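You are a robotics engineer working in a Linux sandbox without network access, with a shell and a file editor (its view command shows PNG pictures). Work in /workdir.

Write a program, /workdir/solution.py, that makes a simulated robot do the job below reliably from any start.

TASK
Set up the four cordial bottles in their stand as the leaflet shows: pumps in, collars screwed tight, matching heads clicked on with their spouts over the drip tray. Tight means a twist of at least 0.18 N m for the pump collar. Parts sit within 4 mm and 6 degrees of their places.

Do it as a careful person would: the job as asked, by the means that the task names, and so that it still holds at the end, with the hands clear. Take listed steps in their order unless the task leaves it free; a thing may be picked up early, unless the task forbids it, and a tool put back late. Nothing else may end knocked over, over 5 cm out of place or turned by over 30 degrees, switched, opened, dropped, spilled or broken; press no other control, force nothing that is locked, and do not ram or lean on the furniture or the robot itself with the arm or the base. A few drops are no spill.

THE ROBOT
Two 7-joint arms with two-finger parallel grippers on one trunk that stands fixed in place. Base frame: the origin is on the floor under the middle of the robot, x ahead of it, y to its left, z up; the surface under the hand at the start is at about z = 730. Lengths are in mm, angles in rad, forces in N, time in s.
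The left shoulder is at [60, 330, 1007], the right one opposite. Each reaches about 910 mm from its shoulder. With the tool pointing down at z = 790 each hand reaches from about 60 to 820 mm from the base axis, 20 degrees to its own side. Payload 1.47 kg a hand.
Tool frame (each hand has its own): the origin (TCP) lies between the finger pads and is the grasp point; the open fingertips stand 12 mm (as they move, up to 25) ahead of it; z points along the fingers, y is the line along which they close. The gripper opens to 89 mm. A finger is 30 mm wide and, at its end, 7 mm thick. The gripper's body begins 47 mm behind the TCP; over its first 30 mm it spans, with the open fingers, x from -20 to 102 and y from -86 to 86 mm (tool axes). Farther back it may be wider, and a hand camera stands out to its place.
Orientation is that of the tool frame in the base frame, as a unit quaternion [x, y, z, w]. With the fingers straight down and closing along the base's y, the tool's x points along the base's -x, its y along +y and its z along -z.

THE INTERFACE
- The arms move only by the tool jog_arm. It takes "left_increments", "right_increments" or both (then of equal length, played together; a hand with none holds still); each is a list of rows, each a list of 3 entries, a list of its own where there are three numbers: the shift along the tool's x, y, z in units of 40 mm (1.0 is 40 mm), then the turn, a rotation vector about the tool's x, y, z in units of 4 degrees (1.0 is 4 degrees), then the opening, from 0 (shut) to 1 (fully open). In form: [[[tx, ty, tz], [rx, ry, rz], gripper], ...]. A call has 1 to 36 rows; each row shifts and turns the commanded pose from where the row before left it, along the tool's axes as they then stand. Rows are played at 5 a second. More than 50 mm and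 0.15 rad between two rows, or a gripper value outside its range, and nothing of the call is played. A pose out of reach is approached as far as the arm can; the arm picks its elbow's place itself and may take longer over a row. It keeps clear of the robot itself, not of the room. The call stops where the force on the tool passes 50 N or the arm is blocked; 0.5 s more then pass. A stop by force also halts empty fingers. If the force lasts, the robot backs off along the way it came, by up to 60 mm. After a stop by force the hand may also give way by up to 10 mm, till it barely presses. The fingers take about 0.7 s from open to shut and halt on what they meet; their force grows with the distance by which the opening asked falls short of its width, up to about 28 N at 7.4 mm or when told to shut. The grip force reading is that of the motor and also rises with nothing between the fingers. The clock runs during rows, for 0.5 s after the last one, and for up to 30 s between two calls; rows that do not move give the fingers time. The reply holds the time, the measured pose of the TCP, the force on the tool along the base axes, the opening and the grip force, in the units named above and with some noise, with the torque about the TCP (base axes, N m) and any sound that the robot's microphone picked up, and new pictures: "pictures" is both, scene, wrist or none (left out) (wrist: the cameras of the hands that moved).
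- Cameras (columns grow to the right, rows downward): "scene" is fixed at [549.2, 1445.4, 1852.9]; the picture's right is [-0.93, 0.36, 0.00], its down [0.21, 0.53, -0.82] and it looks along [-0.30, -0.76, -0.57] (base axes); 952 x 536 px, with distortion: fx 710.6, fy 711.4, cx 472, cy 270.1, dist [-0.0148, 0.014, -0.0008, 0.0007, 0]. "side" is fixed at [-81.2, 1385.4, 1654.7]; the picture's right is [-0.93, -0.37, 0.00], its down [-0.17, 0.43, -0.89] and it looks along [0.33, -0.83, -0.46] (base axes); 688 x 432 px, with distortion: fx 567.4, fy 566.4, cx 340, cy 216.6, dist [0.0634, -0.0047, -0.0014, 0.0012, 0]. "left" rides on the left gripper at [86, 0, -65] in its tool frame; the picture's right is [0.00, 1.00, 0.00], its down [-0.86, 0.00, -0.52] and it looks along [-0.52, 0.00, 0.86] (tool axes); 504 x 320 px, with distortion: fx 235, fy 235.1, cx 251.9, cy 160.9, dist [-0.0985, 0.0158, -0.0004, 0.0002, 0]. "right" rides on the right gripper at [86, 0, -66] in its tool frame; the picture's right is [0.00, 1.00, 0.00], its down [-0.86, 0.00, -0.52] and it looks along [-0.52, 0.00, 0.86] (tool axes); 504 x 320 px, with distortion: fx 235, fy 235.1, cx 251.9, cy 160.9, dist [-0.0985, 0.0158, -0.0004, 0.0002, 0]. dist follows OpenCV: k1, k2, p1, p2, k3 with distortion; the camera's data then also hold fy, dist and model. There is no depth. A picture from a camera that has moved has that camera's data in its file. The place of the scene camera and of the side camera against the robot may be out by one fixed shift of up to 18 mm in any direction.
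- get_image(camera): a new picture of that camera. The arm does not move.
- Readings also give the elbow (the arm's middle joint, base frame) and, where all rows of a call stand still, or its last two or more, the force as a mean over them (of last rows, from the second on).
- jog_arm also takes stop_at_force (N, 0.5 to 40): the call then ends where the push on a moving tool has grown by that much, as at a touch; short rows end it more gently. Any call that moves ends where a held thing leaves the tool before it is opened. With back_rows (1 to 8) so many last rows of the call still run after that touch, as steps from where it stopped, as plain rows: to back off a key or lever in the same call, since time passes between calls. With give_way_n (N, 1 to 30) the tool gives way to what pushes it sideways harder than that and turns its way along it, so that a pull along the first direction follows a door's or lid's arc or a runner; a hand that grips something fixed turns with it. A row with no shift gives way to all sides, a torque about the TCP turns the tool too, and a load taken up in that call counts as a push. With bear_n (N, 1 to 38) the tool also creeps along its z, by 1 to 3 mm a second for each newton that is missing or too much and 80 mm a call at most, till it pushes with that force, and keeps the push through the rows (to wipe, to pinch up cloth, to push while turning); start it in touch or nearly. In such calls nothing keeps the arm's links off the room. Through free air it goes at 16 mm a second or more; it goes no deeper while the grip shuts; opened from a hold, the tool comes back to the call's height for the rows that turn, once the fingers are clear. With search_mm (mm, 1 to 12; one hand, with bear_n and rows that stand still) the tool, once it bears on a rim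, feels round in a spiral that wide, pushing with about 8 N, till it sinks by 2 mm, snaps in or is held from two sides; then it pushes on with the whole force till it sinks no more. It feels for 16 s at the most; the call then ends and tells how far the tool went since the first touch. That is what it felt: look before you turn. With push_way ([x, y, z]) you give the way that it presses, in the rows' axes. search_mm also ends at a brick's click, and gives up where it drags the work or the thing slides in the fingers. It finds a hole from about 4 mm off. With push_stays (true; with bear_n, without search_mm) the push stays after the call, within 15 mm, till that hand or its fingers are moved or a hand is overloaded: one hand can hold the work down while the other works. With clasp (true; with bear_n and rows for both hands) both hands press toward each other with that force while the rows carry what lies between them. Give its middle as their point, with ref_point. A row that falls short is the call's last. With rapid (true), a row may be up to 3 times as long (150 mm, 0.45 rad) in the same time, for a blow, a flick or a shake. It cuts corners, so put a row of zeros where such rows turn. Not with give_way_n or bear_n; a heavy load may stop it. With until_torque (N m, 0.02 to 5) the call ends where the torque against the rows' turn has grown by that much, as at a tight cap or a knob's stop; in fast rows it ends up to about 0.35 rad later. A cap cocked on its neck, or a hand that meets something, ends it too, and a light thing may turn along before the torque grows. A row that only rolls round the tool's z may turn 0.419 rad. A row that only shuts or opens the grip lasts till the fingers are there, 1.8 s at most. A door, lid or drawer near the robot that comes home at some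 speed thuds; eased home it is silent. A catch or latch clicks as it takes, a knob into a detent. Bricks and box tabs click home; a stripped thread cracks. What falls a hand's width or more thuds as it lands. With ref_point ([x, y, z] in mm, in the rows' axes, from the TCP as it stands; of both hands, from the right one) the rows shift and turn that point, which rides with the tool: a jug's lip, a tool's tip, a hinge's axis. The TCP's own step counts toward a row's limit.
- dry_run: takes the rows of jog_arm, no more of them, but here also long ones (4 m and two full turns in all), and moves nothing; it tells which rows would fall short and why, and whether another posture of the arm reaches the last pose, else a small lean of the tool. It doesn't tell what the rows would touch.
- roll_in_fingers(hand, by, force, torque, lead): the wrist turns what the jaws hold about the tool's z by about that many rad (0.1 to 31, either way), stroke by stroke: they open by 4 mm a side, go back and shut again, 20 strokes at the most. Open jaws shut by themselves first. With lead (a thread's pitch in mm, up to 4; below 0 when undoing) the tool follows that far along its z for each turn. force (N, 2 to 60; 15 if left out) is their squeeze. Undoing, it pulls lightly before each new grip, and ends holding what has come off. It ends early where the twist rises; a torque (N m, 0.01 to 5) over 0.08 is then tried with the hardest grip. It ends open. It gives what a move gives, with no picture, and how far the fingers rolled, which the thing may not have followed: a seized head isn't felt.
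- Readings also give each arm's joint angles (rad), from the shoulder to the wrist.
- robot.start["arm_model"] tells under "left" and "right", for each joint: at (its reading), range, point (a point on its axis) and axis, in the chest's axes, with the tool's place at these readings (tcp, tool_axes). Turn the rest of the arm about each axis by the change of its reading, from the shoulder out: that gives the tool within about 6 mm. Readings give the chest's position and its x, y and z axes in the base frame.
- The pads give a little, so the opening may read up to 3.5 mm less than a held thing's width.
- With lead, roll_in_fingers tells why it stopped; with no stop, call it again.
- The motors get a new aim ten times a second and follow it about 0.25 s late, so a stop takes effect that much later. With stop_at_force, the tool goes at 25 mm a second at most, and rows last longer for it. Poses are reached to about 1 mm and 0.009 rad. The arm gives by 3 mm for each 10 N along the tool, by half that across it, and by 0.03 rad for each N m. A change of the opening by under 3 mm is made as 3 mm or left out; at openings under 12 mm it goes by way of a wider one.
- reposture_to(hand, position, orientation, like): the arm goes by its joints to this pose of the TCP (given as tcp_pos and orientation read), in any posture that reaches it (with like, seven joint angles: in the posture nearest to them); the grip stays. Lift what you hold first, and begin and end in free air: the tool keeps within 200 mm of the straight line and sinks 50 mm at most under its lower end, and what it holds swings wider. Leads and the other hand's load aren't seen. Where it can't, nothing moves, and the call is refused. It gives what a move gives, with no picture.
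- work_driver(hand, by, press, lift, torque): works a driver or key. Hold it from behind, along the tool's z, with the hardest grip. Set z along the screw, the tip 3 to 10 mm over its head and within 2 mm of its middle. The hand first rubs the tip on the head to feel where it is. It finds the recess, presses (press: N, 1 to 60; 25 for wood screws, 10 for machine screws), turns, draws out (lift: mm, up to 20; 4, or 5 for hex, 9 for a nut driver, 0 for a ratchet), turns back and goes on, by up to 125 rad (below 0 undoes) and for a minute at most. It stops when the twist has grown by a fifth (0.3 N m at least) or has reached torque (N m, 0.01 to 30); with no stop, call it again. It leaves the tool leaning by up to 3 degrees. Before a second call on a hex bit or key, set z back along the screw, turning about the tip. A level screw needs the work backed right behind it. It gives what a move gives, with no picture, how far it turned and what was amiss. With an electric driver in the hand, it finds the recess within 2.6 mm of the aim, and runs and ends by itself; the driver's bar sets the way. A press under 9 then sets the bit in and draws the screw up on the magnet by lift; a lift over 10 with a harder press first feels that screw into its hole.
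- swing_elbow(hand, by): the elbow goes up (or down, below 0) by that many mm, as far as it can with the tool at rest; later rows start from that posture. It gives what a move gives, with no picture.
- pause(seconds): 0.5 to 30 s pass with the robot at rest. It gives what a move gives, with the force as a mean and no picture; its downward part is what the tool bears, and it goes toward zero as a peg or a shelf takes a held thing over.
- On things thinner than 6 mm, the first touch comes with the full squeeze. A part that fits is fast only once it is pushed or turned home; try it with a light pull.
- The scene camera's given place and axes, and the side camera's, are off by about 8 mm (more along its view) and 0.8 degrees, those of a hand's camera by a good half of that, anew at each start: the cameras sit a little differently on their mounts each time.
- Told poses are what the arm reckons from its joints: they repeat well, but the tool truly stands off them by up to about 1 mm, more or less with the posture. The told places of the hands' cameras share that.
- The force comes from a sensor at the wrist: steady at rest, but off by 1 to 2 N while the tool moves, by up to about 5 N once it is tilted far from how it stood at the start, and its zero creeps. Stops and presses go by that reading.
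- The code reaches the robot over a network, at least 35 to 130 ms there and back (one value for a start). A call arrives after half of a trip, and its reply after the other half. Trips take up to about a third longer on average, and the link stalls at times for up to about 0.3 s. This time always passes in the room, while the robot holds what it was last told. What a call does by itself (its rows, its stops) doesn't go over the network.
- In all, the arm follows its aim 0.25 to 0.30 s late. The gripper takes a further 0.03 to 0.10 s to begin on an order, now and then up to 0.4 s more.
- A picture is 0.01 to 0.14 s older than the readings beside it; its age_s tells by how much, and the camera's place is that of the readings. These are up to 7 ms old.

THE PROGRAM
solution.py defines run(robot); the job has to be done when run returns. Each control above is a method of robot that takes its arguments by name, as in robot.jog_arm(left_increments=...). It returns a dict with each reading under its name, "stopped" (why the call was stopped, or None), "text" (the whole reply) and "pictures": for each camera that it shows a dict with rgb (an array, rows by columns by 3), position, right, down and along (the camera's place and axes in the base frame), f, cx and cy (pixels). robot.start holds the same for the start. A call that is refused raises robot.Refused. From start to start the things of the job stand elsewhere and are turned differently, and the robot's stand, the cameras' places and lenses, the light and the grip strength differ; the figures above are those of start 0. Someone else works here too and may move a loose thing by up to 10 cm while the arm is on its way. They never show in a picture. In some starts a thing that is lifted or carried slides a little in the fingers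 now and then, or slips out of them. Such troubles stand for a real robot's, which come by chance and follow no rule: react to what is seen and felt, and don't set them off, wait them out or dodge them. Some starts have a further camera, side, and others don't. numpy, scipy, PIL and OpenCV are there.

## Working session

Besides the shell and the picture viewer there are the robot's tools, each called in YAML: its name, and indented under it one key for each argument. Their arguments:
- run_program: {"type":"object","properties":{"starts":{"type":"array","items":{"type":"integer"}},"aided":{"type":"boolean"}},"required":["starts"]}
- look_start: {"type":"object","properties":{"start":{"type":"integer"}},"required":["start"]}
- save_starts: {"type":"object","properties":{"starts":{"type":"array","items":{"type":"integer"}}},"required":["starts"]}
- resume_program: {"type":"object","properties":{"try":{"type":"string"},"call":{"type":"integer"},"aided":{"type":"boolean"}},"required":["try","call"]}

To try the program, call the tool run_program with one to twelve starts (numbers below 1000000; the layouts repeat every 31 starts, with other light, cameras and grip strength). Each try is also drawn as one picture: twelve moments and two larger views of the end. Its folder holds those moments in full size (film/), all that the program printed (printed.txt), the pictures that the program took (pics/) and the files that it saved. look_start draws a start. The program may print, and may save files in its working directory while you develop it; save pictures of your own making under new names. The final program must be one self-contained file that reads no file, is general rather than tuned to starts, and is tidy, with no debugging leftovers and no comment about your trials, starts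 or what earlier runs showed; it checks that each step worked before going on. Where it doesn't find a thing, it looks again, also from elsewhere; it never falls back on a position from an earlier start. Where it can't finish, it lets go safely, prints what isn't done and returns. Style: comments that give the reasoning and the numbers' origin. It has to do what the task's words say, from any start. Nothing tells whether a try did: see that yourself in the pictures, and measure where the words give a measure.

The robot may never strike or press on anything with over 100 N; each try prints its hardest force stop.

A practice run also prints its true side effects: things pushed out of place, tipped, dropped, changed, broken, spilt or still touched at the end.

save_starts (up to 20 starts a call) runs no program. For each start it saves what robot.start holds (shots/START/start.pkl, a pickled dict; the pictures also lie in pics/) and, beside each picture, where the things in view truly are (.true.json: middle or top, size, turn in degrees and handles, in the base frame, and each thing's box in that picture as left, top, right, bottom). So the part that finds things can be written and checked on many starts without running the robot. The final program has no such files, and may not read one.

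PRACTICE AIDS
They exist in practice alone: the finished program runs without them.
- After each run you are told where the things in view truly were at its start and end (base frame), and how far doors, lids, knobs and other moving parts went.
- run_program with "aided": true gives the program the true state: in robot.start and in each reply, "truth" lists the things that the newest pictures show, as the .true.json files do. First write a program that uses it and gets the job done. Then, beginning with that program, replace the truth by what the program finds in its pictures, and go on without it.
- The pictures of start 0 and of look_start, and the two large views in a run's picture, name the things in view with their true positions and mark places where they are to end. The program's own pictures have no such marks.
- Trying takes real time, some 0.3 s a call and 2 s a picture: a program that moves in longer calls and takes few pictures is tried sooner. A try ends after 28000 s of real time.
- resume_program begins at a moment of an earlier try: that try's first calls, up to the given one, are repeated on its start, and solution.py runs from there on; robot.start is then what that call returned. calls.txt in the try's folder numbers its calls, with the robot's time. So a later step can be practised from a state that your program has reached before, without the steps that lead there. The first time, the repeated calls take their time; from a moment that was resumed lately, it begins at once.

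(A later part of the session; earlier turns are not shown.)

run_program:
  starts: [63,69,72,76,79,84,70,75]
  aided: true

```text
start 63: the program ran to its end; ended at 709 s after 345 calls; force stops 0; side effects: none; picture: runs/016_start63/film.png
truly, at the start (base frame, mm): bottle stand middle [563.0, -51.0, 758.0], turned -16.0 degrees; cordial bottle middle [629.0, 335.0, 807.0], turned -74.0 degrees; pump middle [700.0, -237.0, 825.0], turned -90.0 degrees; cordial bottle middle [501.0, 324.0, 807.0], turned 83.0 degrees; pump middle [700.0, -299.0, 825.0], turned -90.0 degrees; cordial bottle middle [531.0, 193.0, 807.0], turned 143.0 degrees; pump middle [700.0, -361.0, 825.0], turned -90.0 degrees; cordial bottle middle [443.0, 222.0, 807.0], turned 64.0 degrees; pump middle [700.0, -423.0, 825.0], turned -90.0 degrees; pump collar middle [628.0, -210.0, 745.0], turned -70.0 degrees; pump head middle [502.0, -297.0, 748.0], turned -90.0 degrees; pump collar middle [571.0, -348.0, 745.0], turned -83.0 degrees; pump head middle [482.0, -483.0, 748.0], turned -2.0 degrees; pump collar middle [426.0, -292.0, 743.0], turned 86.0 degrees; pump head middle [601.0, -283.0, 748.0], turned -73.0 degrees; pump collar middle [675.0, -480.0, 743.0], turned 77.0 degrees
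truly, at the end (base frame, mm): bottle stand middle [563.0, -51.0, 758.0], turned -16.0 degrees; cordial bottle middle [469.0, 4.0, 817.0], turned -106.0 degrees; pump middle [605.0, -33.0, 847.0], turned -75.0 degrees; cordial bottle middle [537.0, -15.0, 817.0], turned 74.0 degrees; pump middle [470.0, 5.0, 847.0], turned -55.0 degrees; cordial bottle middle [604.0, -34.0, 817.0], turned 166.0 degrees; pump middle [538.0, -14.0, 847.0], turned -56.0 degrees; cordial bottle middle [671.0, -52.0, 817.0], turned -15.0 degrees; pump middle [671.0, -52.0, 847.0], turned -70.0 degrees; pump collar middle [628.0, -210.0, 745.0], turned -70.0 degrees; pump head middle [502.0, -297.0, 748.0], turned -90.0 degrees; pump collar middle [671.0, -52.0, 883.0], turned -37.0 degrees; pump head middle [482.0, -483.0, 748.0], turned -2.0 degrees; pump collar middle [426.0, -292.0, 743.0], turned 86.0 degrees; pump head middle [601.0, -283.0, 748.0], turned -73.0 degrees; pump collar middle [675.0, -480.0, 743.0], turned 77.0 degrees
the left arm was stopped on its way: stopped (left hand): the held thing left the tool; the commanded pose is now the measured one
no hand can get at the green bottle
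the collar is not where it was
the collar is not where it was

start 69: the program ran to its end; ended at 1193 s after 545 calls; force stops 0; side effects: none; picture: runs/016_start69/film.png
truly, at the start (base frame, mm): bottle stand middle [586.0, 208.0, 758.0], turned 173.0 degrees; cordial bottle middle [629.0, 555.0, 807.0], turned -116.0 degrees; pump middle [688.0, -90.0, 825.0], turned -90.0 degrees; cordial bottle middle [425.0, 378.0, 805.0], turned 149.0 degrees; pump middle [689.0, -152.0, 825.0], turned -90.0 degrees; cordial bottle middle [614.0, 430.0, 807.0], turned -58.0 degrees; pump middle [689.0, -214.0, 825.0], turned -90.0 degrees; cordial bottle middle [482.0, 483.0, 807.0], turned -98.0 degrees; pump middle [689.0, -276.0, 825.0], turned -90.0 degrees; pump collar middle [497.0, -165.0, 745.0], turned 32.0 degrees; pump head middle [473.0, -12.0, 742.0], turned -95.0 degrees; pump collar middle [616.0, -158.0, 745.0], turned 101.0 degrees; pump head middle [519.0, -321.0, 743.0], turned -124.0 degrees; pump collar middle [637.0, -88.0, 745.0], turned 81.0 degrees; pump head middle [457.0, -85.0, 748.0], turned 47.0 degrees; pump collar middle [441.0, -281.0, 745.0], turned 73.0 degrees
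truly, at the end (base frame, mm): bottle stand middle [581.0, 213.0, 758.0], turned 167.0 degrees; cordial bottle middle [678.0, 163.0, 817.0], turned 167.0 degrees; pump middle [678.0, 162.0, 847.0], turned -71.0 degrees; cordial bottle middle [610.0, 179.0, 817.0], turned 167.0 degrees; pump middle [473.0, 209.0, 847.0], turned -55.0 degrees; cordial bottle middle [541.0, 194.0, 817.0], turned -101.0 degrees; pump middle [610.0, 179.0, 847.0], turned -63.0 degrees; cordial bottle middle [473.0, 210.0, 817.0], turned -102.0 degrees; pump middle [542.0, 194.0, 847.0], turned -52.0 degrees; pump collar middle [678.0, 163.0, 883.0], turned 48.0 degrees; pump head middle [683.0, 185.0, 929.0], turned 167.0 degrees; pump collar middle [541.0, 194.0, 883.0], turned -112.0 degrees; pump head middle [615.0, 201.0, 929.0], turned 167.0 degrees; pump collar middle [473.0, 210.0, 883.0], turned -148.0 degrees; pump head middle [547.0, 216.0, 929.0], turned 168.0 degrees; pump collar middle [610.0, 179.0, 883.0], turned 112.0 degrees
the teal bottle does not go into its seat

start 72: the program ran to its end; ended at 822 s after 409 calls; force stops 0; side effects: none; picture: runs/016_start72/film.png
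truly, at the start (base frame, mm): bottle stand middle [642.0, 35.0, 758.0], turned -84.0 degrees; cordial bottle middle [449.0, 440.0, 807.0], turned -7.0 degrees; pump middle [700.0, -187.0, 825.0], turned -90.0 degrees; cordial bottle middle [529.0, 433.0, 807.0], turned -130.0 degrees; pump middle [700.0, -249.0, 825.0], turned -90.0 degrees; cordial bottle middle [614.0, 273.0, 807.0], turned -89.0 degrees; pump middle [700.0, -311.0, 825.0], turned -90.0 degrees; cordial bottle middle [455.0, 306.0, 807.0], turned -157.0 degrees; pump middle [700.0, -373.0, 825.0], turned -90.0 degrees; pump collar middle [755.0, -318.0, 743.0], turned 64.0 degrees; pump head middle [499.0, -265.0, 748.0], turned 141.0 degrees; pump collar middle [656.0, -188.0, 745.0], turned 92.0 degrees; pump head middle [442.0, -413.0, 748.0], turned -96.0 degrees; pump collar middle [627.0, -354.0, 745.0], turned -169.0 degrees; pump head middle [425.0, -204.0, 742.0], turned -9.0 degrees; pump collar middle [584.0, -426.0, 744.0], turned 177.0 degrees
truly, at the end (base frame, mm): bottle stand middle [631.0, 50.0, 758.0], turned -84.0 degrees; cordial bottle middle [646.0, 157.0, 817.0], turned 6.0 degrees; pump middle [646.0, 157.0, 847.0], turned -65.0 degrees; cordial bottle middle [654.0, 88.0, 817.0], turned 96.0 degrees; pump middle [653.0, 89.0, 847.0], turned -63.0 degrees; cordial bottle middle [663.0, 19.0, 817.0], turned -173.0 degrees; pump middle [670.0, -51.0, 847.0], turned -83.0 degrees; cordial bottle middle [670.0, -52.0, 817.0], turned 97.0 degrees; pump middle [662.0, 20.0, 847.0], turned -44.0 degrees; pump collar middle [755.0, -318.0, 743.0], turned 64.0 degrees; pump head middle [499.0, -265.0, 748.0], turned 141.0 degrees; pump collar middle [656.0, -188.0, 745.0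], turned 92.0 degrees; pump head middle [442.0, -413.0, 748.0], turned -96.0 degrees; pump collar middle [646.0, 157.0, 883.0], turned -126.0 degrees; pump head middle [425.0, -204.0, 742.0], turned -9.0 degrees; pump collar middle [584.0, -426.0, 744.0], turned 177.0 degrees
the collar is not where it was
the collar is not where it was
the collar is not where it was
the collar is not where it was

start 76: the program ran to its end; ended at 1091 s after 510 calls; force stops 0; side effects: none; picture: runs/016_start76/film.png
truly, at the start (base frame, mm): bottle stand middle [478.0, 28.0, 758.0], turned 15.0 degrees; cordial bottle middle [519.0, 300.0, 807.0], turned -168.0 degrees; pump middle [600.0, -187.0, 825.0], turned -90.0 degrees; cordial bottle middle [446.0, 442.0, 807.0], turned 10.0 degrees; pump middle [600.0, -249.0, 825.0], turned -90.0 degrees; cordial bottle middle [425.0, 149.0, 756.0], turned 57.0 degrees; pump middle [600.0, -311.0, 825.0], turned -90.0 degrees; cordial bottle middle [366.0, 384.0, 807.0], turned 20.0 degrees; pump middle [600.0, -373.0, 825.0], turned -90.0 degrees; pump collar middle [500.0, -178.0, 745.0], turned -90.0 degrees; pump head middle [402.0, -247.0, 748.0], turned -90.0 degrees; pump collar middle [332.0, -186.0, 743.0], turned 53.0 degrees; pump head middle [373.0, -413.0, 748.0], turned 5.0 degrees; pump collar middle [399.0, -120.0, 739.0], turned -100.0 degrees; pump head middle [548.0, -254.0, 748.0], turned -172.0 degrees; pump collar middle [500.0, -382.0, 745.0], turned -90.0 degrees
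truly, at the end (base frame, mm): bottle stand middle [478.0, 29.0, 758.0], turned 14.0 degrees; cordial bottle middle [370.0, 30.0, 817.0], turned -165.0 degrees; pump middle [506.0, 65.0, 847.0], turned -54.0 degrees; cordial bottle middle [437.0, 46.0, 817.0], turned 16.0 degrees; pump middle [573.0, 81.0, 847.0], turned -64.0 degrees; cordial bottle middle [506.0, 65.0, 817.0], turned 15.0 degrees; pump middle [369.0, 30.0, 847.0], turned -52.0 degrees; cordial bottle middle [573.0, 82.0, 817.0], turned 15.0 degrees; pump middle [437.0, 47.0, 847.0], turned -43.0 degrees; pump collar middle [573.0, 82.0, 883.0], turned -69.0 degrees; pump head middle [401.0, -245.0, 748.0], turned -88.0 degrees; pump collar middle [370.0, 30.0, 883.0], turned 167.0 degrees; pump head middle [372.0, -412.0, 748.0], turned 5.0 degrees; pump collar middle [437.0, 46.0, 883.0], turned -98.0 degrees; pump head middle [531.0, -204.0, 745.0], turned -7.0 degrees; pump collar middle [506.0, 65.0, 883.0], turned -18.0 degrees
the collar is not where it was
the red head does not go into its seat
^^^^^^^^^^^^^^^^^^^^^^^^
  File "solution.py", line 882, in travel
    arm.swing(pose, joints)
    ~~~~~~~~~^^^^^^^^^^^^^^
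  File "solution.py", line 687, in swing
    raise Mishap(f"the {self.side} arm was stopped on its way: {reply['stopped']}")
<run_path>.Mishap: the right arm was stopped on its way: stopped (right hand): the held thing left the tool; the commanded pose is now the measured one

start 79: the program ran to its end; ended at 1164 s after 616 calls; force stops 0; side effects: none; picture: runs/016_start79/film.png
truly, at the start (base frame, mm): bottle stand middle [640.0, 75.0, 758.0], turned -174.0 degrees; cordial bottle middle [664.0, 421.0, 807.0], turned -43.0 degrees; pump middle [752.0, -119.0, 825.0], turned -95.0 degrees; cordial bottle middle [592.0, 503.0, 807.0], turned -11.0 degrees; pump middle [747.0, -180.0, 825.0], turned -95.0 degrees; cordial bottle middle [653.0, 315.0, 807.0], turned -35.0 degrees; pump middle [741.0, -242.0, 825.0], turned -95.0 degrees; cordial bottle middle [507.0, 330.0, 807.0], turned 13.0 degrees; pump middle [735.0, -304.0, 825.0], turned -95.0 degrees; pump collar middle [694.0, -232.0, 745.0], turned -111.0 degrees; pump head middle [550.0, -160.0, 748.0], turned -95.0 degrees; pump collar middle [682.0, -145.0, 745.0], turned 111.0 degrees; pump head middle [505.0, -302.0, 748.0], turned 96.0 degrees; pump collar middle [594.0, -217.0, 745.0], turned -93.0 degrees; pump head middle [510.0, -94.0, 748.0], turned 168.0 degrees; pump collar middle [599.0, -291.0, 745.0], turned 96.0 degrees
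truly, at the end (base frame, mm): bottle stand middle [605.0, 94.0, 758.0], turned -166.0 degrees; cordial bottle middle [715.0, 92.0, 817.0], turned -76.0 degrees; pump middle [510.0, 42.0, 847.0], turned -87.0 degrees; cordial bottle middle [645.0, 75.0, 817.0], turned 14.0 degrees; pump middle [578.0, 60.0, 847.0], turned -72.0 degrees; cordial bottle middle [578.0, 60.0, 817.0], turned 13.0 degrees; pump middle [715.0, 92.0, 847.0], turned -85.0 degrees; cordial bottle middle [510.0, 42.0, 817.0], turned 14.0 degrees; pump middle [645.0, 75.0, 847.0], turned -78.0 degrees; pump collar middle [510.0, 42.0, 883.0], turned -127.0 degrees; pump head middle [709.0, 114.0, 911.0], turned -165.0 degrees; pump collar middle [578.0, 60.0, 883.0], turned 76.0 degrees; pump head middle [640.0, 98.0, 929.0], turned -167.0 degrees; pump collar middle [715.0, 92.0, 883.0], turned -92.0 degrees; pump head middle [573.0, 82.0, 929.0], turned -166.0 degrees; pump collar middle [645.0, 75.0, 883.0], turned 108.0 degrees

start 84: the program ran to its end; ended at 956 s after 416 calls; force stops 0; side effects: none; picture: runs/016_start84/film.png
truly, at the start (base frame, mm): bottle stand middle [567.0, 120.0, 758.0], turned -170.0 degrees; cordial bottle middle [638.0, 405.0, 807.0], turned -117.0 degrees; pump middle [700.0, -137.0, 825.0], turned -90.0 degrees; cordial bottle middle [459.0, 471.0, 807.0], turned 29.0 degrees; pump middle [700.0, -199.0, 825.0], turned -90.0 degrees; cordial bottle middle [554.0, 289.0, 807.0], turned -70.0 degrees; pump middle [700.0, -261.0, 825.0], turned -90.0 degrees; cordial bottle middle [464.0, 343.0, 807.0], turned -107.0 degrees; pump middle [700.0, -323.0, 825.0], turned -90.0 degrees; pump collar middle [652.0, -131.0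, 745.0], turned 167.0 degrees; pump head middle [502.0, -197.0, 748.0], turned -90.0 degrees; pump collar middle [585.0, -191.0, 745.0], turned 103.0 degrees; pump head middle [558.0, -396.0, 742.0], turned -60.0 degrees; pump collar middle [600.0, -264.0, 745.0], turned -90.0 degrees; pump head middle [548.0, -120.0, 748.0], turned -152.0 degrees; pump collar middle [433.0, -324.0, 744.0], turned -3.0 degrees
truly, at the end (base frame, mm): bottle stand middle [567.0, 121.0, 758.0], turned -170.0 degrees; cordial bottle middle [675.0, 113.0, 817.0], turned -80.0 degrees; pump middle [470.0, 75.0, 847.0], turned -49.0 degrees; cordial bottle middle [606.0, 100.0, 817.0], turned 11.0 degrees; pump middle [676.0, 113.0, 847.0], turned -67.0 degrees; cordial bottle middle [538.0, 87.0, 817.0], turned -80.0 degrees; pump middle [606.0, 100.0, 847.0], turned -63.0 degrees; cordial bottle middle [468.0, 75.0, 817.0], turned -79.0 degrees; pump middle [538.0, 87.0, 847.0], turned -7.0 degrees; pump collar middle [652.0, -131.0, 745.0], turned 167.0 degrees; pump head middle [502.0, -197.0, 748.0], turned -90.0 degrees; pump collar middle [675.0, 113.0, 883.0], turned 120.0 degrees; pump head middle [558.0, -396.0, 742.0], turned -60.0 degrees; pump collar middle [606.0, 100.0, 883.0], turned -88.0 degrees; pump head middle [548.0, -120.0, 748.0], turned -152.0 degrees; pump collar middle [538.0, 87.0, 883.0], turned -179.0 degrees
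the collar is not where it was
the collar is not where it was
the collar is not where it was
the collar is not where it was

start 70: the program ran to its end; ended at 845 s after 378 calls; force stops 0; side effects: none; picture: runs/016_start70/film.png
truly, at the start (base frame, mm): bottle stand middle [508.0, 86.0, 758.0], turned -97.0 degrees; cordial bottle middle [530.0, 486.0, 807.0], turned -45.0 degrees; pump middle [600.0, -137.0, 825.0], turned -90.0 degrees; cordial bottle middle [536.0, 345.0, 807.0], turned -96.0 degrees; pump middle [600.0, -199.0, 825.0], turned -90.0 degrees; cordial bottle middle [350.0, 441.0, 807.0], turned -63.0 degrees; pump middle [600.0, -261.0, 825.0], turned -90.0 degrees; cordial bottle middle [363.0, 279.0, 807.0], turned 64.0 degrees; pump middle [600.0, -323.0, 825.0], turned -90.0 degrees; pump collar middle [332.0, -310.0, 744.0], turned 171.0 degrees; pump head middle [349.0, -81.0, 742.0], turned -85.0 degrees; pump collar middle [533.0, -178.0, 745.0], turned 75.0 degrees; pump head middle [418.0, -333.0, 748.0], turned -113.0 degrees; pump collar middle [469.0, -226.0, 745.0], turned 136.0 degrees; pump head middle [390.0, -158.0, 748.0], turned -15.0 degrees; pump collar middle [495.0, -357.0, 745.0], turned 85.0 degrees
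truly, at the end (base frame, mm): bottle stand middle [508.0, 86.0, 758.0], turned -98.0 degrees; cordial bottle middle [549.0, 186.0, 817.0], turned -99.0 degrees; pump middle [524.0, -21.0, 847.0], turned -58.0 degrees; cordial bottle middle [540.0, 117.0, 817.0], turned 173.0 degrees; pump middle [540.0, 118.0, 847.0], turned -56.0 degrees; cordial bottle middle [531.0, 48.0, 817.0], turned 172.0 degrees; pump middle [549.0, 187.0, 847.0], turned -56.0 degrees; cordial bottle middle [522.0, -22.0, 817.0], turned 82.0 degrees; pump middle [534.0, 49.0, 847.0], turned -57.0 degrees; pump collar middle [332.0, -310.0, 744.0], turned 171.0 degrees; pump head middle [349.0, -81.0, 742.0], turned -85.0 degrees; pump collar middle [533.0, -178.0, 745.0], turned 75.0 degrees; pump head middle [418.0, -333.0, 748.0], turned -113.0 degrees; pump collar middle [549.0, 186.0, 883.0], turned 156.0 degrees; pump head middle [390.0, -158.0, 748.0], turned -15.0 degrees; pump collar middle [540.0, 117.0, 883.0], turned 144.0 degrees
the collar is not where it was
the collar is not where it was
the collar is not where it was
the collar is not where it was

start 75: the program ran to its end; ended at 829 s after 379 calls; force stops 0; side effects: none; picture: runs/016_start75/film.png
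truly, at the start (base frame, mm): bottle stand middle [481.0, 126.0, 758.0], turned -88.0 degrees; cordial bottle middle [520.0, 446.0, 807.0], turned -64.0 degrees; pump middle [600.0, -87.0, 825.0], turned -90.0 degrees; cordial bottle middle [462.0, 530.0, 807.0], turned 83.0 degrees; pump middle [600.0, -149.0, 825.0], turned -90.0 degrees; cordial bottle middle [551.0, 329.0, 807.0], turned 129.0 degrees; pump middle [600.0, -211.0, 825.0], turned -90.0 degrees; cordial bottle middle [371.0, 346.0, 807.0], turned -52.0 degrees; pump middle [600.0, -273.0, 825.0], turned -90.0 degrees; pump collar middle [654.0, -150.0, 743.0], turned 48.0 degrees; pump head middle [487.0, -193.0, 748.0], turned -160.0 degrees; pump collar middle [349.0, -222.0, 745.0], turned 141.0 degrees; pump head middle [345.0, -312.0, 748.0], turned -90.0 degrees; pump collar middle [414.0, -248.0, 745.0], turned 2.0 degrees; pump head middle [405.0, -90.0, 748.0], turned 81.0 degrees; pump collar middle [549.0, -291.0, 745.0], turned -93.0 degrees
truly, at the end (base frame, mm): bottle stand middle [480.0, 126.0, 758.0], turned -88.0 degrees; cordial bottle middle [504.0, 232.0, 817.0], turned -87.0 degrees; pump middle [503.0, 233.0, 847.0], turned -68.0 degrees; cordial bottle middle [506.0, 162.0, 817.0], turned 3.0 degrees; pump middle [513.0, 21.0, 847.0], turned -67.0 degrees; cordial bottle middle [510.0, 92.0, 817.0], turned 3.0 degrees; pump middle [505.0, 162.0, 847.0], turned -41.0 degrees; cordial bottle middle [513.0, 22.0, 817.0], turned -177.0 degrees; pump middle [510.0, 91.0, 847.0], turned -47.0 degrees; pump collar middle [654.0, -150.0, 743.0], turned 48.0 degrees; pump head middle [486.0, -193.0, 748.0], turned -160.0 degrees; pump collar middle [506.0, 162.0, 883.0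], turned 160.0 degrees; pump head middle [345.0, -312.0, 748.0], turned -90.0 degrees; pump collar middle [504.0, 232.0, 883.0], turned 39.0 degrees; pump head middle [405.0, -90.0, 748.0], turned 81.0 degrees; pump collar middle [549.0, -291.0, 745.0], turned -93.0 degrees
lifting the pump failed
the collar is not where it was
the collar is not where it was
the collar is not where it was
```

```bash
cd /workdir && wc -l src/*.py && ls runs | tail -30
```

```text
   81 src/dev.py
  230 src/p1_shapes.py
  378 src/p2_vision.py
  427 src/p3_arm.py
  241 src/p4_hands.py
  311 src/p5_job.py
 1668 total
010_start26
010_start28
010_start29
010_start30
010_start4
010_start6
011_start31
011_start34
011_start35
011_start38
011_start45
011_start49
011_start53
011_start57
012_start19
012_start2
013_start19
013_start2
013_start5
013_start9
014_start2
015_start2
016_start63
016_start69
016_start70
016_start72
016_start75
016_start76
016_start79
016_start84
```

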